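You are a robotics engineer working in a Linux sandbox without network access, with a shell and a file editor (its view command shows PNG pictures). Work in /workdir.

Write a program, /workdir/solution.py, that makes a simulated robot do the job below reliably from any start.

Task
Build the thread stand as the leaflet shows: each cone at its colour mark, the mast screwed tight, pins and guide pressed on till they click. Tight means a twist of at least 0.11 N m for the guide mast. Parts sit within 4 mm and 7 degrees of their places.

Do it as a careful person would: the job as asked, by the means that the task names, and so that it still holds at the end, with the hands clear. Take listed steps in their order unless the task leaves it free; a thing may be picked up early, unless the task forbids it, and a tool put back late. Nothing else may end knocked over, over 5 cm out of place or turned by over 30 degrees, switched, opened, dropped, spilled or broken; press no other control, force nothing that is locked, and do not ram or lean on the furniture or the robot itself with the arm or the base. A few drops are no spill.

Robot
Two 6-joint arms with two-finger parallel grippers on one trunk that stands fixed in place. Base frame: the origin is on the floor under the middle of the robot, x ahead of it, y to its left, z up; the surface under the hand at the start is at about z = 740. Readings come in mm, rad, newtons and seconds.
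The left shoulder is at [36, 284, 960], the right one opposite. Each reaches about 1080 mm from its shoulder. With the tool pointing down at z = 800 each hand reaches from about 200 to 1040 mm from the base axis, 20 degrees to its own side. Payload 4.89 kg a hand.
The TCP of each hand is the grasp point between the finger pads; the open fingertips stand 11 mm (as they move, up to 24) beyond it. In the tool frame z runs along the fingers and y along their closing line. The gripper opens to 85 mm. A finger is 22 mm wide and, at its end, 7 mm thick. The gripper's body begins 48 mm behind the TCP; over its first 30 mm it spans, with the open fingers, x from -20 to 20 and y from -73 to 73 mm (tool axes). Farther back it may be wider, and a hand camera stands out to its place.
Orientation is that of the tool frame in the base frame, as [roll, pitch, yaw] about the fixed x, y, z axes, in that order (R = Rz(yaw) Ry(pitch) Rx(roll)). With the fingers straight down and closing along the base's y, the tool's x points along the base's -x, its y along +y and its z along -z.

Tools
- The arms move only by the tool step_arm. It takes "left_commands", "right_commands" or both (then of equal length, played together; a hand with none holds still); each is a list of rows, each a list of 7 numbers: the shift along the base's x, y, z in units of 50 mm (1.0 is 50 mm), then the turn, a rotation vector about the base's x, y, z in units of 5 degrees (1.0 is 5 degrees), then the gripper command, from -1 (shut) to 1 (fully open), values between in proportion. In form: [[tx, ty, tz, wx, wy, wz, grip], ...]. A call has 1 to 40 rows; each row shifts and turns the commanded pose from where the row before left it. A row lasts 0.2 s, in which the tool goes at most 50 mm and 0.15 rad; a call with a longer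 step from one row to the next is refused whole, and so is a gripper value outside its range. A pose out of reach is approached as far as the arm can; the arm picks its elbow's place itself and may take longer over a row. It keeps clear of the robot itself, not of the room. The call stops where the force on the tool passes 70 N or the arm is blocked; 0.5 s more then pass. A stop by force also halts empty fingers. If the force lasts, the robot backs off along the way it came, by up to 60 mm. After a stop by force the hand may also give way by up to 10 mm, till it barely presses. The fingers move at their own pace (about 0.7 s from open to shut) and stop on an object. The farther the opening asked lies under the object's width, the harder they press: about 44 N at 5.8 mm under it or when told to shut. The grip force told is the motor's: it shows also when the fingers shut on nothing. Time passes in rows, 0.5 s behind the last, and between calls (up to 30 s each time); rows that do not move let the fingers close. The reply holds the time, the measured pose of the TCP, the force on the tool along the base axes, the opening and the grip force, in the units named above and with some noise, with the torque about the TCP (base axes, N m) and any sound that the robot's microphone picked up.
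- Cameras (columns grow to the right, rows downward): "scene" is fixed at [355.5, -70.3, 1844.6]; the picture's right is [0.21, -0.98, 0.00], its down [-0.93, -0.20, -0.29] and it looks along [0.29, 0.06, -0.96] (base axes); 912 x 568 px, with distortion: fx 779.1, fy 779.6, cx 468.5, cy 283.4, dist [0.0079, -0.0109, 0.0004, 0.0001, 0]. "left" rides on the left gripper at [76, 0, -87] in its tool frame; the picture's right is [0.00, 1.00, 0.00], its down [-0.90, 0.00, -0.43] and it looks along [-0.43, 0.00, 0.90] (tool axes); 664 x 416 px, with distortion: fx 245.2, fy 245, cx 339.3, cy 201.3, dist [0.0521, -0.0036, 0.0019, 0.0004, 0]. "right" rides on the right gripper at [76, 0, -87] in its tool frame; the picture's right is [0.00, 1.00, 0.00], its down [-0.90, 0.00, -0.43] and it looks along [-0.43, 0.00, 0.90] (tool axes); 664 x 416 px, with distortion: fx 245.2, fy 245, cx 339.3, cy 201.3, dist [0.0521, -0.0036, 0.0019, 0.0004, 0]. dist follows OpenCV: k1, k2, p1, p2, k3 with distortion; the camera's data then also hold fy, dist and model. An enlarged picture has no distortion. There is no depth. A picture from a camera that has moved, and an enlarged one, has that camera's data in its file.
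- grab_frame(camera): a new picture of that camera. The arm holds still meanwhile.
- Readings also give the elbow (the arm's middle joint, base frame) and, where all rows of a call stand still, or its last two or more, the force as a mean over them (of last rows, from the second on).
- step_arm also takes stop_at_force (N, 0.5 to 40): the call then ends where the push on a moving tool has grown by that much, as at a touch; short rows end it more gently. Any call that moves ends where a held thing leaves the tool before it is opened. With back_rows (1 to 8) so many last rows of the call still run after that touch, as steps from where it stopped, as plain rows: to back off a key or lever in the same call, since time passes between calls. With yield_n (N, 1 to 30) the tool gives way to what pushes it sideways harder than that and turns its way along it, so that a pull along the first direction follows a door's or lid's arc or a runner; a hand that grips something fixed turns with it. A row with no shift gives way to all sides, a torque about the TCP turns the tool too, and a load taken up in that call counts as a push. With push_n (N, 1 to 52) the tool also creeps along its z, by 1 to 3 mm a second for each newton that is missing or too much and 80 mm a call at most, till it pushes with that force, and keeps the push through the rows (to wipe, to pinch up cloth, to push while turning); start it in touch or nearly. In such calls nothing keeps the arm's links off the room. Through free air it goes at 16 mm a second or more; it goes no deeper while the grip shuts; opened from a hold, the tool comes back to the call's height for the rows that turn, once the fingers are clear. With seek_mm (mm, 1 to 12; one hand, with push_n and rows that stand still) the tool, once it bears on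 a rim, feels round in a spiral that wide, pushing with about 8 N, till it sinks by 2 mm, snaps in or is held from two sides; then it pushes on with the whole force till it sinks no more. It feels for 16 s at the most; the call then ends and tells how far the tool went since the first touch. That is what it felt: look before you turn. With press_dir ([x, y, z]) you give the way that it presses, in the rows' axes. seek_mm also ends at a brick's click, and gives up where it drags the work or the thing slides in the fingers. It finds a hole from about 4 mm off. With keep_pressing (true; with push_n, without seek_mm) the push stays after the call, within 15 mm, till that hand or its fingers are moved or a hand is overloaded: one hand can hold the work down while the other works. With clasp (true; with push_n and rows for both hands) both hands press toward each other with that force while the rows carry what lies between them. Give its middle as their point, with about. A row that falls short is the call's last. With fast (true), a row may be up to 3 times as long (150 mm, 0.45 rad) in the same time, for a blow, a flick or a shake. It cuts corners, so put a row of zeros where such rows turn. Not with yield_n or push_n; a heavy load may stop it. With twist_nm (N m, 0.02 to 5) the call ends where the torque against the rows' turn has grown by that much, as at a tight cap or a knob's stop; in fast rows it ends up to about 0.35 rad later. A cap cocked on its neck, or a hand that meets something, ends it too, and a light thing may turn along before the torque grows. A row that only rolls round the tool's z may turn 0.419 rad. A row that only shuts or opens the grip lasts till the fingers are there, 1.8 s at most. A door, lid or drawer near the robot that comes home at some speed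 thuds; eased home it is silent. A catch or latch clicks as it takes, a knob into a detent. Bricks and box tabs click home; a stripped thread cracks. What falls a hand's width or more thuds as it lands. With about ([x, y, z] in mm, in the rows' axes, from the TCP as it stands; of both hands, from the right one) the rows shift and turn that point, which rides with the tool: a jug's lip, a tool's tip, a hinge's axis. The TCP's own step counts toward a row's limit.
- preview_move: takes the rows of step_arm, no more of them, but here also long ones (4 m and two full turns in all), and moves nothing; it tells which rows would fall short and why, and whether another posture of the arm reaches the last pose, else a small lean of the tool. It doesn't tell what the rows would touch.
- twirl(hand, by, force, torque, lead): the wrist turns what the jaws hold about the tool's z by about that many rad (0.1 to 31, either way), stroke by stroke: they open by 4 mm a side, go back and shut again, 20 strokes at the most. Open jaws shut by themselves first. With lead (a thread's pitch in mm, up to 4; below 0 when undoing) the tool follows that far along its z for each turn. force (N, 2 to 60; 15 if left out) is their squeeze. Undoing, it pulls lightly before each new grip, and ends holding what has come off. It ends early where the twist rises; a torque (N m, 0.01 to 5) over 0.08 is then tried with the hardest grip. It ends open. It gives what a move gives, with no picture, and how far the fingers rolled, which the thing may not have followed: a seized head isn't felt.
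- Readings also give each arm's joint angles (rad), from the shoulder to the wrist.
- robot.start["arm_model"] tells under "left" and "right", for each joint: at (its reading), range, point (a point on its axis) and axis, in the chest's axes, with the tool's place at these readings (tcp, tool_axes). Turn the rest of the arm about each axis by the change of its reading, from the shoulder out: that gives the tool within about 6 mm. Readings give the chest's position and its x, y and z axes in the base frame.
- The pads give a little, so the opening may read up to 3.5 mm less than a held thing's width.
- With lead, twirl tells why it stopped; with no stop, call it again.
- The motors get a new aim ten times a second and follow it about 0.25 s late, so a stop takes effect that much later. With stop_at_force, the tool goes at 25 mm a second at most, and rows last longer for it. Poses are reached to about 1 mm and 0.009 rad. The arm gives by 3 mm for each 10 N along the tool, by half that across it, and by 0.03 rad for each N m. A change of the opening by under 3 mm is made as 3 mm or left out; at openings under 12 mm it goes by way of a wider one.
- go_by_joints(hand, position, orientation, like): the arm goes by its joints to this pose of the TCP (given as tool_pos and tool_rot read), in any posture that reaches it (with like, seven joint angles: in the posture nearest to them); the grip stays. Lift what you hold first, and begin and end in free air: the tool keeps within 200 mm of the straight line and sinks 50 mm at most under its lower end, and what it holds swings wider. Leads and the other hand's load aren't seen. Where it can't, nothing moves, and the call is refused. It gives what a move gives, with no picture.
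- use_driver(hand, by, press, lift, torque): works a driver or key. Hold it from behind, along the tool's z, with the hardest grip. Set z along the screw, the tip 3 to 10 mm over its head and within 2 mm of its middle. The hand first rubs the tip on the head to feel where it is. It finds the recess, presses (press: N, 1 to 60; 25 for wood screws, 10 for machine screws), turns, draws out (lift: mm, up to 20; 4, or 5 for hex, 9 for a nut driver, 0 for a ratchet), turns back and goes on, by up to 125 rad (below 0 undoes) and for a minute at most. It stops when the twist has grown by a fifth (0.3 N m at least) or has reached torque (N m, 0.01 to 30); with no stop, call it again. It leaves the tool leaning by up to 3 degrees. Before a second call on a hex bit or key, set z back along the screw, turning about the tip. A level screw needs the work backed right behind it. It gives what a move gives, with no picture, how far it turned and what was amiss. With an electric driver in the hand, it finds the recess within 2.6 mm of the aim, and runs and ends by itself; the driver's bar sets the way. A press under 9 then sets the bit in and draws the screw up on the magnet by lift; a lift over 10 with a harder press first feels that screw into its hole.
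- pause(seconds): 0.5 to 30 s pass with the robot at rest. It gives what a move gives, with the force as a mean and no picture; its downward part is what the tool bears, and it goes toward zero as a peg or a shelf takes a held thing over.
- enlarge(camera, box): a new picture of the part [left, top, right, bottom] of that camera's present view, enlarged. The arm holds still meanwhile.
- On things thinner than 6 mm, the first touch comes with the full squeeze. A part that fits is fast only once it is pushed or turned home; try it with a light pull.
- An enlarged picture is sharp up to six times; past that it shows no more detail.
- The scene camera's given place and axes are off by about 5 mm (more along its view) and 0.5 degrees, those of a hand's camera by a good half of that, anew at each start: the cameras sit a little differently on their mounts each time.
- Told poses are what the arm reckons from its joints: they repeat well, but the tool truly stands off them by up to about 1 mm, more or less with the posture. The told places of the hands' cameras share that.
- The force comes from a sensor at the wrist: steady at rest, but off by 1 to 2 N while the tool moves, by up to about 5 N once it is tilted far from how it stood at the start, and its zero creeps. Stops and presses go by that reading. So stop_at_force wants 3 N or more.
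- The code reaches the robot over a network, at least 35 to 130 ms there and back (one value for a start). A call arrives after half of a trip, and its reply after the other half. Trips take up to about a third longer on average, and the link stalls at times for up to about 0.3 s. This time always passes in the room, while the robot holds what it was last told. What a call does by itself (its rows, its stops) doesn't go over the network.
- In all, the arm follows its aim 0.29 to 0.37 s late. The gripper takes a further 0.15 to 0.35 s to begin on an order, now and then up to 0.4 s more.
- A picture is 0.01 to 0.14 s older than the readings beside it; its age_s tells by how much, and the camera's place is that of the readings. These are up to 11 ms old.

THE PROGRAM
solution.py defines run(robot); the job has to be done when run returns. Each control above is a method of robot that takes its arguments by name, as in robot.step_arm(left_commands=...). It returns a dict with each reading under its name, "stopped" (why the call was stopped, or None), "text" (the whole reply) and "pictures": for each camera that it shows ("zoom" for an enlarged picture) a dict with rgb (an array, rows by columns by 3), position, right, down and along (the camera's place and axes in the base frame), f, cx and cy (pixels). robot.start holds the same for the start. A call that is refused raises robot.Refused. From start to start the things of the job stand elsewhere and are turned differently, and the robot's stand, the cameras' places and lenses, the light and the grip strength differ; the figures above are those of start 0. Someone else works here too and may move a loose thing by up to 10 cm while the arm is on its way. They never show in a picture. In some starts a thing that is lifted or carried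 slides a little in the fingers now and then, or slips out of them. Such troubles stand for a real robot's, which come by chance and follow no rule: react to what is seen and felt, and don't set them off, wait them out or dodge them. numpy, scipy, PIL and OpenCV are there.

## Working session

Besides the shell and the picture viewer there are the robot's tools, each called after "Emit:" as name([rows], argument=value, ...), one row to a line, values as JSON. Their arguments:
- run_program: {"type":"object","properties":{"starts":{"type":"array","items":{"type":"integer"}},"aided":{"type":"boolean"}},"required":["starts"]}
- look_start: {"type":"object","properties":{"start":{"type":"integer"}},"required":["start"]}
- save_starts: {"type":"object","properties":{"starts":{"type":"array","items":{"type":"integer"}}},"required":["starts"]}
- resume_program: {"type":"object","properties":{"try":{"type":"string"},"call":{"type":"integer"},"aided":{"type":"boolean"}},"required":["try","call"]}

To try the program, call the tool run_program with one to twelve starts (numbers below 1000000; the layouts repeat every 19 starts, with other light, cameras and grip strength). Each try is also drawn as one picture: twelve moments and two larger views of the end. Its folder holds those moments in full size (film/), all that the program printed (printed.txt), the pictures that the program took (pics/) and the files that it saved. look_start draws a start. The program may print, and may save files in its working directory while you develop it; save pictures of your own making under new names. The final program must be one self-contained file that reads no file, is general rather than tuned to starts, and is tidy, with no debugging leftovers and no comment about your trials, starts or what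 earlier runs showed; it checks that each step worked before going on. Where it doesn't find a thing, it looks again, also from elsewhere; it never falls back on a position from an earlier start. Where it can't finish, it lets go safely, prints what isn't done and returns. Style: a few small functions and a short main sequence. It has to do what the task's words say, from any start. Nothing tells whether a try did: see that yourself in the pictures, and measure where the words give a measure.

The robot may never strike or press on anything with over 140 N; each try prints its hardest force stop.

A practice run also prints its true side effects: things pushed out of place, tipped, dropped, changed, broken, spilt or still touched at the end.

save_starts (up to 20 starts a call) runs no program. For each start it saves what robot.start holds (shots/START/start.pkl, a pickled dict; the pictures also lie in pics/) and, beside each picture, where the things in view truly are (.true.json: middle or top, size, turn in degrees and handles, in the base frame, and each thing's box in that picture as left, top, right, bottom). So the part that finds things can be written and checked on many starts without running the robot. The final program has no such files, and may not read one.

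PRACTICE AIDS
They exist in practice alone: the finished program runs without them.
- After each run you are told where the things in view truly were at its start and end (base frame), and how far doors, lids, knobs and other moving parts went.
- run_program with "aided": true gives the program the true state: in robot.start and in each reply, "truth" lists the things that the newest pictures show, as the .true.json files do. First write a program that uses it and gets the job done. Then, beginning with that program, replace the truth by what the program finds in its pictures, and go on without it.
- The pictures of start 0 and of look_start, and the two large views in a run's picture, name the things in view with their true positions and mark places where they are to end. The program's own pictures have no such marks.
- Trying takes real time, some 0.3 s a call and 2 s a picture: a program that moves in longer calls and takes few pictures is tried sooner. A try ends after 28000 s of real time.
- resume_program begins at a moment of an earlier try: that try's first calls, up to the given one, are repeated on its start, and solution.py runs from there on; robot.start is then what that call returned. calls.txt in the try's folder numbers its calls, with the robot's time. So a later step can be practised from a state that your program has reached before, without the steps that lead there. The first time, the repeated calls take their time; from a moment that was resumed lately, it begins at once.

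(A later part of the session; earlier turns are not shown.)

Emit:
run_program(starts=[209,210,211,212,213,214,215,216,217,218,219,220])

```text
start 209: the program ran to its end; ended at 622 s after 479 calls; force stops 0; side effects: none; picture: runs/019_start209/film.png
truly, at the start (base frame, mm): spool dish middle [577.0, 143.0, 745.0], turned -148.0 degrees; felt pad middle [806.0, -91.0, 744.0], turned 76.0 degrees; cone holder middle [634.0, -332.0, 760.0], turned -92.0 degrees; yellow thread cone middle [730.0, -286.0, 795.0], turned -30.0 degrees; spool dish middle [519.0, 32.0, 745.0], turned -31.0 degrees; felt pad middle [560.0, 271.0, 744.0], turned -52.0 degrees; cone holder middle [776.0, -545.0, 760.0], turned -90.0 degrees; red thread cone middle [744.0, -380.0, 795.0], turned -16.0 degrees; spool dish middle [856.0, 284.0, 745.0], turned -34.0 degrees; felt pad middle [729.0, 307.0, 744.0], turned -164.0 degrees; cone holder middle [881.0, -425.0, 760.0], turned 4.0 degrees; blue thread cone middle [822.0, -240.0, 795.0], turned 87.0 degrees; spool pin middle [810.0, 182.0, 798.0], turned -89.0 degrees; spool pin middle [811.0, 134.0, 798.0], turned -89.0 degrees; spool pin middle [812.0, 86.0, 798.0], turned -89.0 degrees; guide mast middle [813.0, 32.0, 841.0], turned -89.0 degrees
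truly, at the end (base frame, mm): spool dish middle [577.0, 143.0, 745.0], turned -148.0 degrees; felt pad middle [806.0, -91.0, 744.0], turned 76.0 degrees; cone holder middle [634.0, -332.0, 760.0], turned -92.0 degrees; yellow thread cone middle [730.0, -286.0, 795.0], turned -30.0 degrees; spool dish middle [519.0, 32.0, 745.0], turned -31.0 degrees; felt pad middle [560.0, 271.0, 744.0], turned -52.0 degrees; cone holder middle [776.0, -545.0, 760.0], turned -90.0 degrees; red thread cone middle [744.0, -380.0, 795.0], turned -16.0 degrees; spool dish middle [856.0, 284.0, 745.0], turned -34.0 degrees; felt pad middle [729.0, 307.0, 744.0], turned -164.0 degrees; cone holder middle [881.0, -425.0, 760.0], turned 4.0 degrees; blue thread cone middle [822.0, -240.0, 795.0], turned 87.0 degrees; spool pin middle [656.0, 20.0, 799.0], turned -31.0 degrees; spool pin middle [611.0, -180.0, 767.0], turned -88.0 degrees; spool pin middle [543.0, -181.0, 792.0], turned -11.0 degrees; guide mast middle [813.0, 32.0, 841.0], turned -89.0 degrees
Stopped: the pin does not go on. Not done: pin, dish, dish, dish, pad, pad, pad, holder, holder, holder, mast, cone, cone, cone, guide
 138.9 TROUBLE the pin is not in the jaws
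 142.5 TROUBLE the pin is not at its place
 253.1 TROUBLE the pin does not go on
 367.9 TROUBLE the pin does not go on
 489.8 TROUBLE the pin does not go on
 604.7 TROUBLE the pin does not go on

start 210: the program ran to its end; ended at 1693 s after 1275 calls; force stops 0; side effects: stand guide on the floor; picture: runs/019_start210/film.png
truly, at the start (base frame, mm): spool dish middle [705.0, 187.0, 745.0], turned 102.0 degrees; felt pad middle [575.0, 86.0, 744.0], turned 24.0 degrees; cone holder middle [617.0, -61.0, 760.0], turned -12.0 degrees; yellow thread cone middle [901.0, -340.0, 795.0], turned 127.0 degrees; spool dish middle [934.0, 27.0, 745.0], turned 8.0 degrees; felt pad middle [612.0, 269.0, 744.0], turned 126.0 degrees; cone holder middle [916.0, -69.0, 760.0], turned 64.0 degrees; red thread cone middle [993.0, -486.0, 795.0], turned -176.0 degrees; spool dish middle [753.0, 442.0, 745.0], turned 62.0 degrees; felt pad middle [616.0, 378.0, 744.0], turned -9.0 degrees; cone holder middle [774.0, -383.0, 760.0], turned 176.0 degrees; blue thread cone middle [645.0, -228.0, 795.0], turned -103.0 degrees; spool pin middle [804.0, 310.0, 798.0], turned -59.0 degrees; spool pin middle [829.0, 268.0, 798.0], turned -59.0 degrees; spool pin middle [853.0, 227.0, 798.0], turned -59.0 degrees; guide mast middle [881.0, 181.0, 841.0], turned -59.0 degrees
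truly, at the end (base frame, mm): spool dish middle [755.0, -36.0, 766.0], turned 90.0 degrees; felt pad middle [756.0, 60.0, 769.0], turned -2.0 degrees; yellow thread cone middle [756.0, 60.0, 828.0], turned 130.0 degrees; spool dish middle [756.0, 61.0, 766.0], turned 58.0 degrees; felt pad middle [755.0, -35.0, 769.0], turned 117.0 degrees; red thread cone middle [753.0, -36.0, 828.0], turned 169.0 degrees; spool dish middle [756.0, -130.0, 766.0], turned 118.0 degrees; felt pad middle [755.0, -131.0, 769.0], turned 35.0 degrees; blue thread cone middle [754.0, -129.0, 828.0], turned -73.0 degrees; guide mast middle [827.0, -35.0, 856.0], turned -60.0 degrees; thread guide middle [263.0, -481.0, 13.0], turned -4.0 degrees
Stopped: the next guide is not to be found. Not done: guide
 608.9 TROUBLE the cone is not in the jaws
 613.0 TROUBLE the cone is not at its place
 656.4 TROUBLE the cone is not in the jaws
 700.7 TROUBLE the guide is not in the jaws
 710.8 TROUBLE the guide is not at its place
 942.0 TROUBLE the next guide is not to be found
1183.1 TROUBLE the next guide is not to be found
1433.7 TROUBLE the next guide is not to be found

start 211: the program ran to its end; ended at 704 s after 402 calls; force stops 0; side effects: none; picture: runs/019_start211/film.png
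truly, at the start (base frame, mm): spool dish middle [542.0, -207.0, 745.0], turned 1.0 degrees; felt pad middle [584.0, 354.0, 744.0], turned 131.0 degrees; cone holder middle [499.0, -93.0, 760.0], turned -135.0 degrees; yellow thread cone middle [914.0, -478.0, 795.0], turned -121.0 degrees; spool dish middle [577.0, 145.0, 745.0], turned 96.0 degrees; felt pad middle [673.0, 128.0, 744.0], turned 124.0 degrees; cone holder middle [794.0, -616.0, 760.0], turned -108.0 degrees; red thread cone middle [664.0, -615.0, 795.0], turned -73.0 degrees; spool dish middle [512.0, 252.0, 745.0], turned 40.0 degrees; felt pad middle [523.0, -2.0, 744.0], turned -44.0 degrees; cone holder middle [769.0, -399.0, 760.0], turned -180.0 degrees; blue thread cone middle [663.0, -380.0, 795.0], turned 28.0 degrees; spool pin middle [815.0, 249.0, 798.0], turned -105.0 degrees; spool pin middle [803.0, 202.0, 798.0], turned -105.0 degrees; spool pin middle [791.0, 156.0, 798.0], turned -105.0 degrees; guide mast middle [778.0, 103.0, 841.0], turned -105.0 degrees
truly, at the end (base frame, mm): spool dish middle [655.0, -39.0, 766.0], turned -13.0 degrees; felt pad middle [656.0, -230.0, 769.0], turned 145.0 degrees; cone holder middle [655.0, -39.0, 793.0], turned -135.0 degrees; yellow thread cone middle [655.0, -41.0, 828.0], turned -121.0 degrees; spool dish middle [655.0, -134.0, 766.0], turned 83.0 degrees; felt pad middle [655.0, -135.0, 769.0], turned 121.0 degrees; red thread cone middle [655.0, -135.0, 828.0], turned -28.0 degrees; spool dish middle [655.0, -231.0, 766.0], turned 54.0 degrees; felt pad middle [655.0, -39.0, 769.0], turned -64.0 degrees; cone holder middle [654.0, -135.0, 793.0], turned 152.0 degrees; blue thread cone middle [655.0, -230.0, 828.0], turned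 -32.0 degrees; spool pin middle [655.0, -40.0, 800.0], turned -30.0 degrees; spool pin middle [655.0, -135.0, 800.0], turned -150.0 degrees; spool pin middle [655.0, -230.0, 800.0], turned 1.0 degrees; guide mast middle [727.0, -135.0, 856.0], turned -104.0 degrees; thread guide middle [693.0, -135.0, 946.0], turned -90.0 degrees

start 212: the program ran to its end; ended at 678 s after 405 calls; force stops 0; side effects: none; picture: runs/019_start212/film.png
truly, at the start (base frame, mm): spool dish middle [804.0, 70.0, 745.0], turned -84.0 degrees; felt pad middle [503.0, 28.0, 744.0], turned 100.0 degrees; cone holder middle [652.0, -433.0, 760.0], turned -105.0 degrees; yellow thread cone middle [829.0, -159.0, 795.0], turned -104.0 degrees; spool dish middle [749.0, 543.0, 745.0], turned -80.0 degrees; felt pad middle [585.0, 436.0, 744.0], turned -177.0 degrees; cone holder middle [829.0, -65.0, 760.0], turned -125.0 degrees; red thread cone middle [832.0, -245.0, 795.0], turned -15.0 degrees; spool dish middle [506.0, 262.0, 745.0], turned 113.0 degrees; felt pad middle [648.0, 303.0, 744.0], turned -93.0 degrees; cone holder middle [786.0, -394.0, 760.0], turned 176.0 degrees; blue thread cone middle [733.0, -168.0, 795.0], turned 179.0 degrees; spool pin middle [736.0, 406.0, 798.0], turned -91.0 degrees; spool pin middle [736.0, 358.0, 798.0], turned -91.0 degrees; spool pin middle [735.0, 310.0, 798.0], turned -91.0 degrees; guide mast middle [734.0, 256.0, 841.0], turned -91.0 degrees
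truly, at the end (base frame, mm): spool dish middle [654.0, 160.0, 766.0], turned -97.0 degrees; felt pad middle [655.0, 160.0, 769.0], turned 98.0 degrees; cone holder middle [655.0, -29.0, 793.0], turned -29.0 degrees; yellow thread cone middle [654.0, 161.0, 828.0], turned -144.0 degrees; spool dish middle [656.0, -30.0, 766.0], turned -92.0 degrees; felt pad middle [656.0, -30.0, 769.0], turned -175.0 degrees; cone holder middle [655.0, 161.0, 793.0], turned -80.0 degrees; red thread cone middle [655.0, 65.0, 828.0], turned 30.0 degrees; spool dish middle [655.0, 65.0, 766.0], turned 117.0 degrees; felt pad middle [656.0, 66.0, 769.0], turned -93.0 degrees; cone holder middle [655.0, 65.0, 793.0], turned -123.0 degrees; blue thread cone middle [655.0, -30.0, 828.0], turned 120.0 degrees; spool pin middle [655.0, 160.0, 799.0], turned -31.0 degrees; spool pin middle [655.0, 65.0, 800.0], turned -150.0 degrees; spool pin middle [655.0, -30.0, 800.0], turned -1.0 degrees; guide mast middle [727.0, 65.0, 856.0], turned -90.0 degrees

start 213: the program ran to its end; ended at 695 s after 412 calls; force stops 0; side effects: none; picture: runs/019_start213/film.png
truly, at the start (base frame, mm): spool dish middle [719.0, 384.0, 745.0], turned -94.0 degrees; felt pad middle [879.0, 51.0, 744.0], turned 83.0 degrees; cone holder middle [604.0, -108.0, 760.0], turned 148.0 degrees; yellow thread cone middle [750.0, -405.0, 795.0], turned 174.0 degrees; spool dish middle [652.0, 251.0, 745.0], turned -83.0 degrees; felt pad middle [607.0, 409.0, 744.0], turned 158.0 degrees; cone holder middle [531.0, -195.0, 760.0], turned 36.0 degrees; red thread cone middle [787.0, -496.0, 795.0], turned 134.0 degrees; spool dish middle [557.0, 55.0, 745.0], turned -85.0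 degrees; felt pad middle [588.0, 164.0, 744.0], turned 128.0 degrees; cone holder middle [947.0, -519.0, 760.0], turned -95.0 degrees; blue thread cone middle [842.0, -376.0, 795.0], turned 173.0 degrees; spool pin middle [796.0, 249.0, 798.0], turned -90.0 degrees; spool pin middle [796.0, 201.0, 798.0], turned -90.0 degrees; spool pin middle [796.0, 153.0, 798.0], turned -90.0 degrees; guide mast middle [796.0, 99.0, 841.0], turned -90.0 degrees
truly, at the end (base frame, mm): spool dish middle [705.0, -181.0, 766.0], turned -64.0 degrees; felt pad middle [706.0, 10.0, 769.0], turned 67.0 degrees; cone holder middle [704.0, 10.0, 793.0], turned 149.0 degrees; yellow thread cone middle [706.0, 9.0, 828.0], turned 173.0 degrees; spool dish middle [705.0, -85.0, 766.0], turned -97.0 degrees; felt pad middle [706.0, -181.0, 769.0], turned -168.0 degrees; cone holder middle [705.0, -85.0, 793.0], turned 35.0 degrees; red thread cone middle [704.0, -85.0, 828.0], turned 88.0 degrees; spool dish middle [705.0, 9.0, 766.0], turned -101.0 degrees; felt pad middle [705.0, -85.0, 769.0], turned 129.0 degrees; blue thread cone middle [705.0, -179.0, 828.0], turned 143.0 degrees; spool pin middle [705.0, 10.0, 800.0], turned -31.0 degrees; spool pin middle [705.0, -85.0, 799.0], turned -150.0 degrees; spool pin middle [705.0, -181.0, 800.0], turned -1.0 degrees; guide mast middle [777.0, -85.0, 856.0], turned -90.0 degrees; thread guide middle [743.0, -85.0, 946.0], turned -90.0 degrees

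start 214: the program ran to its end; ended at 724 s after 411 calls; force stops 0; side effects: none; picture: runs/019_start214/film.png
truly, at the start (base frame, mm): spool dish middle [476.0, -100.0, 745.0], turned -35.0 degrees; felt pad middle [431.0, 37.0, 744.0], turned 164.0 degrees; cone holder middle [758.0, -219.0, 760.0], turned -32.0 degrees; yellow thread cone middle [696.0, -300.0, 795.0], turned -5.0 degrees; spool dish middle [454.0, 321.0, 745.0], turned 147.0 degrees; felt pad middle [458.0, 154.0, 744.0], turned 0.0 degrees; cone holder middle [698.0, -381.0, 760.0], turned 134.0 degrees; red thread cone middle [750.0, -501.0, 795.0], turned 30.0 degrees; spool dish middle [658.0, 498.0, 745.0], turned -13.0 degrees; felt pad middle [549.0, 543.0, 744.0], turned -20.0 degrees; cone holder middle [882.0, -375.0, 760.0], turned -33.0 degrees; blue thread cone middle [871.0, -246.0, 795.0], turned 19.0 degrees; spool pin middle [751.0, 351.0, 798.0], turned -100.0 degrees; spool pin middle [743.0, 303.0, 798.0], turned -100.0 degrees; spool pin middle [734.0, 256.0, 798.0], turned -100.0 degrees; guide mast middle [725.0, 203.0, 841.0], turned -100.0 degrees
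truly, at the end (base frame, mm): spool dish middle [604.0, 110.0, 766.0], turned -52.0 degrees; felt pad middle [605.0, 110.0, 769.0], turned 158.0 degrees; cone holder middle [605.0, 110.0, 793.0], turned -31.0 degrees; yellow thread cone middle [604.0, 110.0, 828.0], turned -5.0 degrees; spool dish middle [605.0, 15.0, 766.0], turned 150.0 degrees; felt pad middle [604.0, 15.0, 769.0], turned -1.0 degrees; cone holder middle [604.0, 16.0, 793.0], turned 178.0 degrees; red thread cone middle [604.0, 16.0, 828.0], turned 106.0 degrees; spool dish middle [606.0, -80.0, 766.0], turned -32.0 degrees; felt pad middle [606.0, -80.0, 769.0], turned -28.0 degrees; blue thread cone middle [606.0, -80.0, 828.0], turned -11.0 degrees; spool pin middle [605.0, 110.0, 800.0], turned -25.0 degrees; spool pin middle [604.0, 15.0, 800.0], turned -24.0 degrees; spool pin middle [605.0, -80.0, 799.0], turned -39.0 degrees; guide mast middle [677.0, 15.0, 856.0], turned -112.0 degrees; thread guide middle [643.0, 15.0, 946.0], turned -90.0 degrees
 245.9 TROUBLE the pad is not in the jaws

start 215: the program ran to its end; ended at 746 s after 457 calls; force stops 0; side effects: none; picture: runs/019_start215/film.png
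truly, at the start (base frame, mm): spool dish middle [526.0, 19.0, 745.0], turned 141.0 degrees; felt pad middle [585.0, 418.0, 744.0], turned 96.0 degrees; cone holder middle [627.0, -223.0, 760.0], turned 38.0 degrees; yellow thread cone middle [940.0, -302.0, 795.0], turned -92.0 degrees; spool dish middle [622.0, 242.0, 745.0], turned 98.0 degrees; felt pad middle [458.0, 362.0, 744.0], turned 99.0 degrees; cone holder middle [819.0, -107.0, 760.0], turned 81.0 degrees; red thread cone middle [805.0, -424.0, 795.0], turned 176.0 degrees; spool dish middle [526.0, 509.0, 745.0], turned -106.0 degrees; felt pad middle [798.0, 502.0, 744.0], turned -78.0 degrees; cone holder middle [807.0, -250.0, 760.0], turned 156.0 degrees; blue thread cone middle [713.0, -222.0, 795.0], turned 88.0 degrees; spool pin middle [770.0, 371.0, 798.0], turned -102.0 degrees; spool pin middle [760.0, 324.0, 798.0], turned -102.0 degrees; spool pin middle [750.0, 277.0, 798.0], turned -102.0 degrees; guide mast middle [739.0, 225.0, 841.0], turned -102.0 degrees
truly, at the end (base frame, mm): spool dish middle [656.0, 110.0, 766.0], turned 123.0 degrees; felt pad middle [656.0, 110.0, 769.0], turned 117.0 degrees; cone holder middle [655.0, 15.0, 793.0], turned -7.0 degrees; yellow thread cone middle [657.0, 110.0, 828.0], turned -91.0 degrees; spool dish middle [656.0, 14.0, 766.0], turned 85.0 degrees; felt pad middle [656.0, 15.0, 769.0], turned 93.0 degrees; cone holder middle [656.0, 110.0, 793.0], turned 80.0 degrees; red thread cone middle [656.0, 15.0, 828.0], turned -139.0 degrees; spool dish middle [655.0, -80.0, 766.0], turned -107.0 degrees; felt pad middle [656.0, -80.0, 769.0], turned -72.0 degrees; cone holder middle [654.0, -80.0, 793.0], turned 142.0 degrees; blue thread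 cone middle [654.0, -81.0, 828.0], turned 27.0 degrees; spool pin middle [655.0, 110.0, 800.0], turned -27.0 degrees; spool pin middle [655.0, 15.0, 800.0], turned -28.0 degrees; guide mast middle [727.0, 15.0, 856.0], turned -102.0 degrees; thread guide middle [693.0, 15.0, 946.0], turned -91.0 degrees

start 216: the program ran to its end; ended at 828 s after 510 calls; force stops 0; side effects: none; picture: runs/019_start216/film.png
truly, at the start (base frame, mm): spool dish middle [640.0, 225.0, 745.0], turned 35.0 degrees; felt pad middle [758.0, 377.0, 744.0], turned 73.0 degrees; cone holder middle [495.0, -207.0, 760.0], turned 28.0 degrees; yellow thread cone middle [826.0, -348.0, 795.0], turned 2.0 degrees; spool dish middle [620.0, 133.0, 745.0], turned 73.0 degrees; felt pad middle [487.0, -29.0, 744.0], turned 96.0 degrees; cone holder middle [645.0, -402.0, 760.0], turned -26.0 degrees; red thread cone middle [904.0, -461.0, 795.0], turned -20.0 degrees; spool dish middle [505.0, 366.0, 745.0], turned 114.0 degrees; felt pad middle [481.0, 84.0, 744.0], turned 69.0 degrees; cone holder middle [663.0, -274.0, 760.0], turned 109.0 degrees; blue thread cone middle [734.0, -368.0, 795.0], turned 7.0 degrees; spool pin middle [797.0, 294.0, 798.0], turned -81.0 degrees; spool pin middle [804.0, 247.0, 798.0], turned -81.0 degrees; spool pin middle [811.0, 199.0, 798.0], turned -81.0 degrees; guide mast middle [820.0, 146.0, 841.0], turned -81.0 degrees
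truly, at the end (base frame, mm): spool dish middle [655.0, -85.0, 766.0], turned 22.0 degrees; felt pad middle [656.0, -180.0, 769.0], turned 111.0 degrees; cone holder middle [655.0, -85.0, 793.0], turned 27.0 degrees; yellow thread cone middle [654.0, 11.0, 828.0], turned 2.0 degrees; spool dish middle [654.0, 11.0, 766.0], turned 32.0 degrees; felt pad middle [655.0, 10.0, 769.0], turned 109.0 degrees; red thread cone middle [653.0, -85.0, 828.0], turned -64.0 degrees; spool dish middle [655.0, -179.0, 766.0], turned 64.0 degrees; felt pad middle [655.0, -85.0, 769.0], turned 68.0 degrees; blue thread cone middle [656.0, -180.0, 828.0], turned 102.0 degrees; spool pin middle [655.0, -85.0, 800.0], turned -21.0 degrees; guide mast middle [727.0, -84.0, 856.0], turned -82.0 degrees; thread guide middle [693.0, -85.0, 946.0], turned -89.0 degrees
 265.1 TROUBLE the pad is not in the jaws
 656.1 TROUBLE the cone is not in the jaws
 660.2 TROUBLE the cone is not at its place
 696.7 TROUBLE the cone is not in the jaws

start 217: the program ran to its end; ended at 792 s after 451 calls; force stops 0; side effects: none; picture: runs/019_start217/film.png
truly, at the start (base frame, mm): spool dish middle [730.0, 297.0, 745.0], turned -46.0 degrees; felt pad middle [631.0, 286.0, 744.0], turned -82.0 degrees; cone holder middle [842.0, -134.0, 760.0], turned -7.0 degrees; yellow thread cone middle [788.0, -424.0, 795.0], turned 93.0 degrees; spool dish middle [865.0, -57.0, 745.0], turned 164.0 degrees; felt pad middle [638.0, 419.0, 744.0], turned 133.0 degrees; cone holder middle [714.0, -330.0, 760.0], turned -77.0 degrees; red thread cone middle [878.0, -476.0, 795.0], turned 91.0 degrees; spool dish middle [854.0, 396.0, 745.0], turned -59.0 degrees; felt pad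 middle [668.0, 107.0, 744.0], turned 86.0 degrees; cone holder middle [882.0, -209.0, 760.0], turned 98.0 degrees; blue thread cone middle [856.0, -292.0, 795.0], turned -102.0 degrees; spool pin middle [827.0, 256.0, 798.0], turned -88.0 degrees; spool pin middle [829.0, 208.0, 798.0], turned -88.0 degrees; spool pin middle [831.0, 160.0, 798.0], turned -88.0 degrees; guide mast middle [833.0, 106.0, 841.0], turned -88.0 degrees
truly, at the end (base frame, mm): spool dish middle [705.0, -86.0, 766.0], turned -62.0 degrees; felt pad middle [705.0, -85.0, 769.0], turned -78.0 degrees; cone holder middle [704.0, 9.0, 793.0], turned -8.0 degrees; yellow thread cone middle [705.0, 9.0, 828.0], turned 93.0 degrees; spool dish middle [704.0, 10.0, 766.0], turned 119.0 degrees; felt pad middle [705.0, -180.0, 769.0], turned 163.0 degrees; cone holder middle [704.0, -180.0, 793.0], turned -76.0 degrees; red thread cone middle [705.0, -84.0, 828.0], turned 45.0 degrees; spool dish middle [704.0, -180.0, 766.0], turned -15.0 degrees; felt pad middle [705.0, 10.0, 769.0], turned 27.0 degrees; cone holder middle [704.0, -85.0, 793.0], turned 67.0 degrees; blue thread cone middle [703.0, -180.0, 828.0], turned -117.0 degrees; spool pin middle [704.0, 10.0, 800.0], turned -28.0 degrees; spool pin middle [705.0, -85.0, 800.0], turned -14.0 degrees; guide mast middle [777.0, -85.0, 856.0], turned -89.0 degrees; thread guide middle [743.0, -85.0, 946.0], turned -90.0 degrees
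 112.6 TROUBLE the pin is not in the jaws
 116.5 TROUBLE the pin is not at its place

start 218: the program ran to its end; ended at 761 s after 411 calls; force stops 0; side effects: none; picture: runs/019_start218/film.png
truly, at the start (base frame, mm): spool dish middle [868.0, -31.0, 745.0], turned 167.0 degrees; felt pad middle [623.0, 62.0, 744.0], turned 22.0 degrees; cone holder middle [742.0, -344.0, 760.0], turned -55.0 degrees; yellow thread cone middle [858.0, -391.0, 795.0], turned -117.0 degrees; spool dish middle [758.0, 309.0, 745.0], turned -93.0 degrees; felt pad middle [574.0, -49.0, 744.0], turned 121.0 degrees; cone holder middle [570.0, -169.0, 760.0], turned -6.0 degrees; red thread cone middle [941.0, -519.0, 795.0], turned 67.0 degrees; spool dish middle [601.0, 160.0, 745.0], turned -178.0 degrees; felt pad middle [642.0, 365.0, 744.0], turned 70.0 degrees; cone holder middle [820.0, -473.0, 760.0], turned -104.0 degrees; blue thread cone middle [855.0, -272.0, 795.0], turned 83.0 degrees; spool pin middle [823.0, 234.0, 798.0], turned -91.0 degrees; spool pin middle [822.0, 186.0, 798.0], turned -91.0 degrees; spool pin middle [821.0, 138.0, 798.0], turned -91.0 degrees; guide mast middle [820.0, 84.0, 841.0], turned -91.0 degrees
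truly, at the end (base frame, mm): spool dish middle [704.0, -40.0, 766.0], turned 148.0 degrees; felt pad middle [704.0, -135.0, 769.0], turned 14.0 degrees; cone holder middle [704.0, -135.0, 793.0], turned -56.0 degrees; yellow thread cone middle [704.0, -39.0, 828.0], turned -117.0 degrees; spool dish middle [705.0, -231.0, 766.0], turned -93.0 degrees; felt pad middle [705.0, -40.0, 769.0], turned 115.0 degrees; cone holder middle [705.0, -41.0, 793.0], turned -6.0 degrees; red thread cone middle [705.0, -134.0, 828.0], turned 22.0 degrees; spool dish middle [705.0, -135.0, 766.0], turned 168.0 degrees; felt pad middle [705.0, -230.0, 769.0], turned 70.0 degrees; blue thread cone middle [705.0, -230.0, 828.0], turned 68.0 degrees; spool pin middle [705.0, -40.0, 800.0], turned -32.0 degrees; spool pin middle [705.0, -135.0, 800.0], turned -150.0 degrees; spool pin middle [705.0, -230.0, 800.0], turned -1.0 degrees; guide mast middle [777.0, -135.0, 856.0], turned -91.0 degrees; thread guide middle [743.0, -135.0, 946.0], turned -90.0 degrees
 249.4 TROUBLE the dish is not between the jaws

start 219: the program ran to its end; ended at 775 s after 474 calls; force stops 0; side effects: none; picture: runs/019_start219/film.png
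truly, at the start (base frame, mm): spool dish middle [563.0, -20.0, 745.0], turned 40.0 degrees; felt pad middle [573.0, 81.0, 744.0], turned 171.0 degrees; cone holder middle [586.0, -482.0, 760.0], turned -99.0 degrees; yellow thread cone middle [785.0, -349.0, 795.0], turned -94.0 degrees; spool dish middle [558.0, 419.0, 745.0], turned -136.0 degrees; felt pad middle [751.0, 469.0, 744.0], turned -102.0 degrees; cone holder middle [766.0, -452.0, 760.0], turned -24.0 degrees; red thread cone middle [853.0, -446.0, 795.0], turned -80.0 degrees; spool dish middle [743.0, 289.0, 745.0], turned 98.0 degrees; felt pad middle [510.0, 209.0, 744.0], turned 118.0 degrees; cone holder middle [830.0, -262.0, 760.0], turned 71.0 degrees; blue thread cone middle [735.0, -212.0, 795.0], turned -89.0 degrees; spool pin middle [866.0, 408.0, 798.0], turned -97.0 degrees; spool pin middle [861.0, 361.0, 798.0], turned -97.0 degrees; spool pin middle [856.0, 313.0, 798.0], turned -97.0 degrees; guide mast middle [849.0, 259.0, 841.0], turned -97.0 degrees
truly, at the end (base frame, mm): spool dish middle [706.0, 110.0, 766.0], turned 28.0 degrees; felt pad middle [706.0, 110.0, 769.0], turned -172.0 degrees; yellow thread cone middle [707.0, 110.0, 828.0], turned -113.0 degrees; spool dish middle [704.0, -80.0, 766.0], turned -137.0 degrees; cone holder middle [705.0, 15.0, 793.0], turned 22.0 degrees; red thread cone middle [704.0, 16.0, 828.0], turned -26.0 degrees; spool dish middle [705.0, 16.0, 766.0], turned 99.0 degrees; felt pad middle [705.0, 15.0, 769.0], turned 103.0 degrees; cone holder middle [706.0, 110.0, 793.0], turned 57.0 degrees; blue thread cone middle [704.0, -80.0, 828.0], turned -118.0 degrees; spool pin middle [705.0, 15.0, 800.0], turned -21.0 degrees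; guide mast middle [777.0, 15.0, 856.0], turned -96.0 degrees; thread guide middle [743.0, 16.0, 946.0], turned -91.0 degrees
 307.6 TROUBLE the pad is not in the jaws
 615.9 TROUBLE the cone is not in the jaws
 622.3 TROUBLE the cone is not at its place
 672.0 TROUBLE the cone is not in the jaws
 678.7 TROUBLE the cone is not at its place

start 220: the program ran to its end; ended at 463 s after 366 calls; force stops 1, the hardest at 106 N; side effects: none; picture: runs/019_start220/film.png
truly, at the start (base frame, mm): spool dish middle [552.0, 40.0, 745.0], turned -61.0 degrees; felt pad middle [685.0, 170.0, 744.0], turned -167.0 degrees; cone holder middle [856.0, -86.0, 760.0], turned 63.0 degrees; yellow thread cone middle [819.0, -397.0, 795.0], turned -105.0 degrees; spool dish middle [540.0, 365.0, 745.0], turned -30.0 degrees; felt pad middle [559.0, 233.0, 744.0], turned 148.0 degrees; cone holder middle [701.0, -285.0, 760.0], turned -163.0 degrees; red thread cone middle [918.0, -413.0, 795.0], turned -75.0 degrees; spool dish middle [654.0, 381.0, 745.0], turned -2.0 degrees; felt pad middle [925.0, 252.0, 744.0], turned -96.0 degrees; cone holder middle [839.0, -305.0, 760.0], turned 48.0 degrees; blue thread cone middle [856.0, -208.0, 795.0], turned 99.0 degrees; spool pin middle [796.0, 306.0, 798.0], turned -88.0 degrees; spool pin middle [798.0, 259.0, 798.0], turned -88.0 degrees; spool pin middle [800.0, 211.0, 798.0], turned -88.0 degrees; guide mast middle [802.0, 157.0, 841.0], turned -88.0 degrees
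truly, at the end (base frame, mm): spool dish middle [552.0, 40.0, 745.0], turned -61.0 degrees; felt pad middle [685.0, 170.0, 744.0], turned -167.0 degrees; cone holder middle [856.0, -86.0, 760.0], turned 63.0 degrees; yellow thread cone middle [819.0, -397.0, 795.0], turned -105.0 degrees; spool dish middle [540.0, 365.0, 745.0], turned -30.0 degrees; felt pad middle [559.0, 233.0, 744.0], turned 148.0 degrees; cone holder middle [701.0, -285.0, 760.0], turned -163.0 degrees; red thread cone middle [918.0, -413.0, 795.0], turned -75.0 degrees; spool dish middle [654.0, 381.0, 745.0], turned -2.0 degrees; felt pad middle [925.0, 252.0, 744.0], turned -96.0 degrees; cone holder middle [839.0, -305.0, 760.0], turned 48.0 degrees; blue thread cone middle [856.0, -208.0, 795.0], turned 99.0 degrees; spool pin middle [753.0, 274.0, 799.0], turned -96.0 degrees; spool pin middle [694.0, 10.0, 813.0], turned -18.0 degrees; spool pin middle [753.0, 177.0, 799.0], turned -74.0 degrees; guide mast middle [764.0, 245.0, 773.0], turned -117.0 degrees
Stopped: the pin does not click home. Not done: pin, pin, pin, dish, dish, dish, pad, pad, pad, holder, holder, holder, mast, cone, cone, cone, guide
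 176.2 TROUBLE the pin is not between the jaws
 225.6 TROUBLE the pin is not between the jaws
 398.9 TROUBLE the pin does not click home
 418.6 TROUBLE the pin does not click home
 438.6 TROUBLE the pin does not click home
 459.7 TROUBLE the pin does not click home
```

```bash
cd /workdir; f(){ echo "--- $1"; awk -v a=$2 -v b=$3 '$1>=a && $1<=b' runs/019_start$1/log.txt | grep -v -E "${4:-zzz}" | cut -c1-210 | head -${5:-30}; }; f 220 0 400 "postures|ease|aimed|stray" 70
```

```text
--- 220
  29.6 survey ['pin', 'mast', 'rack'] [('d', 543, 361), ('d', 658, 376), ('p', 924, 240), ('l', 936, -49), ('d', 556, 36), ('p', 686, 160), ('p', 564, 221), ('h', 697, -282), ('cy', 811, -397), ('g', 602, -360)
  54.1 survey ['pin', 'mast', 'rack'] [('l', 936, -49), ('d', 547, 361), ('d', 659, 377), ('p', 689, 172), ('p', 926, 251), ('d', 556, 36), ('p', 563, 221), ('h', 838, -301), ('h', 701, -282), ('h', 854, -87), 
  81.2 survey ['pin', 'mast', 'rack'] [('l', 936, -49), ('cy', 816, -399), ('d', 654, 376), ('d', 543, 361), ('p', 561, 232), ('d', 557, 43), ('p', 925, 250), ('h', 706, -282), ('p', 687, 160), ('h', 853, -87),
  93.9 calib 20 [-0.8 -0.1 3.2 0.2 -0.0 0.1 3.2 -0.3 0.4 0.2] [0.07, 0.16]
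 111.3 calib 20 [0.3 -0.3 -7.1 0.2 -0.1 0.0 1.8 -0.7 1.1 0.1] [0.08, 0.19]
 111.3 marks ['yellow', 'red', 'blue'] [708.0 -86.0 740.0]
 111.3 == ('pin', 0)
 117.0 new pin [770.2 233.7 746.0] 0.62
 117.0 grasp pin left [770.7 299.2 765.7 89.6 -45.0  0.0] 37
 124.3 seen [772.2 225.7 746.0] [2.0 -8.0 0.0] 3.1 0.31
 163.5 new pin [849.6 204.3 746.0] 0.38
 163.5 grasp pin left [769.2 291.1 765.7 92.7 -45.0  0.0] 34
 171.0 seen [772.5 226.4 746.0] [0.3 0.7 0.0] 0.2 0.32
 175.0   reply left None stopped in row 2 (left hand): the force on the tool passed its limit at 106 N (the readings are from after the stop); the commanded pose is now the measured one [777.5 295.3 839.6 87.4 
 176.2 low [7.8 2.8 74.6 -5.1 0.9 -6.8] [-3.6 1.2 0.0] 0.15
 176.2 TROUBLE the pin is not between the jaws
 189.1 new pin [805.7 260.2 740.0] 0.82
 189.1 grasp pin left [804.6 156.7 765.7 -133.4 -45.0  0.0] 33
 197.9 new rack [811.0 255.0 740.0] 0.75
 197.9 seen [770.6 120.2 746.0] [-79.1 -84.1  0.0] -178.0 0.21
 197.9 grasp pin left [805.7 260.2 821.0 -90.0  0.0  0.0] 27
 204.8 gone rack [811.0 255.0 740.0]
 204.8 seen [797.4 259.2 740.0] [-8.3 -1.0 0.0] 0.0 0.15
 213.1 new pin [752.1 238.9 740.0] 0.56
 213.1 grasp pin left [752.1 238.9 821.0 -15.0  0.0  0.0] 39
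 218.0 new rack [753.6 213.9 740.0] 0.78
 218.0 seen [756.7 240.9 740.0] [4.6 2.0 0.0] 0.0 0.35
 218.0 grasp pin left [756.4 241.5 821.0 -60.0  8.0  0.0] 36
 222.0 seen [755.3 237.1 740.0] [-1.4 -3.8 0.0] 0.0 0.45
 225.6 low [0.4 -0.1 34.3 -0.3 0.2 -0.1] [0.8 -1.1 0.0] 0.37
 225.6 TROUBLE the pin is not between the jaws
 229.0 grasp pin left [754.9 238.5 820.8 -75.0 16.0  0.0] 34
 230.5   reply left thud None [756.6 238.5 878.6 -74.6 16.9 -0.5] [1.2 2.6 -1.9] 36.4 0.1
 230.5 new rack [763.0 195.0 740.0] 0.8
 230.5 seen [755.0 225.0 740.0] [-0.3 -12.1  0.0] 0.0 0.15
 264.0 new pin [675.8 278.8 746.0] 0.41
 264.0 grasp pin left [666.7 343.7 765.7 98.0 -45.0  0.0] 18
 272.7 seen [676.3 281.8 746.0] [0.4 3.0 0.0] 3.0 0.29
 313.8 new pin [668.0 192.4 746.0] 0.4
 313.8 grasp pin right [706.0 139.0 765.7 -54.6 -45.0  0.0] -182
 322.5 drag left [704.5 149.6 776.0  0.0  0.0  0.0] [-30.0 -0.0  0.0] [17.8 -20.0  0.0] 0.34
 333.3   touch [18.5 -20.4 14.6] [-1.1 0.5 4.8]
 336.1   dragged [-11.6 -20.1 13.0] [0.6 0.4 -0.1]
 337.7 grasp pin left [702.3 114.3 765.7 -54.4 -45.0  0.0] 13
 337.7 way [-63.6 29.2 31.8  0.0  0.0  0.0] [702.3 114.3 855.7 -54.4 -45.0  0.0] 6
 342.4 seen [742.2 89.2 746.0] [71.5 -83.1  0.0] 178.1 0.29
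 342.4 way [-63.2 30.1 23.6  0.0  0.0  0.0] [759.0 272.0 1012.5  35.0  0.0  0.0] -8
 350.0 new pin [758.7 221.4 740.0] 0.7
 350.0 grasp pin left [758.7 221.4 821.0 -60.0  0.0  0.0] 33
 355.5 seen [758.8 217.7 740.0] [0.1 -3.7 0.0] 0.0 0.37
 360.1 low [-0.2 0.3 0.5 0.2 0.1 -0.3] [1.5 -3.1 0.0] 0.35
 368.5 socket [0.3 0.3 0.0] 0.94
 368.5 held [2.1 0.2 1.7][-0.4 -2.1 -0.0] 0.42 | [2.4 0.2 0.0][-0.4 -1.2 0.0] 0.40 | 
 374.2 tap (0, 0) [-0.0 -0.2 -5.2] [0.0 0.5 -0.5]
 376.6 press [705.1  8.2 821.7] None [-0.6 2.1 21.0]
 383.3 CONFIRM pin [-4.5 -0.2 8.2] [-0.4 -3.6 0.0] 0.48 1
 388.3 top [-11.5  0.2 15.3] 1.4
 390.7 press [699.5  7.6 890.7] None [-1.2 0.3 49.2]
 395.5 top [-11.6  0.4 16.2] False
 398.9 TROUBLE the pin does not click home
```

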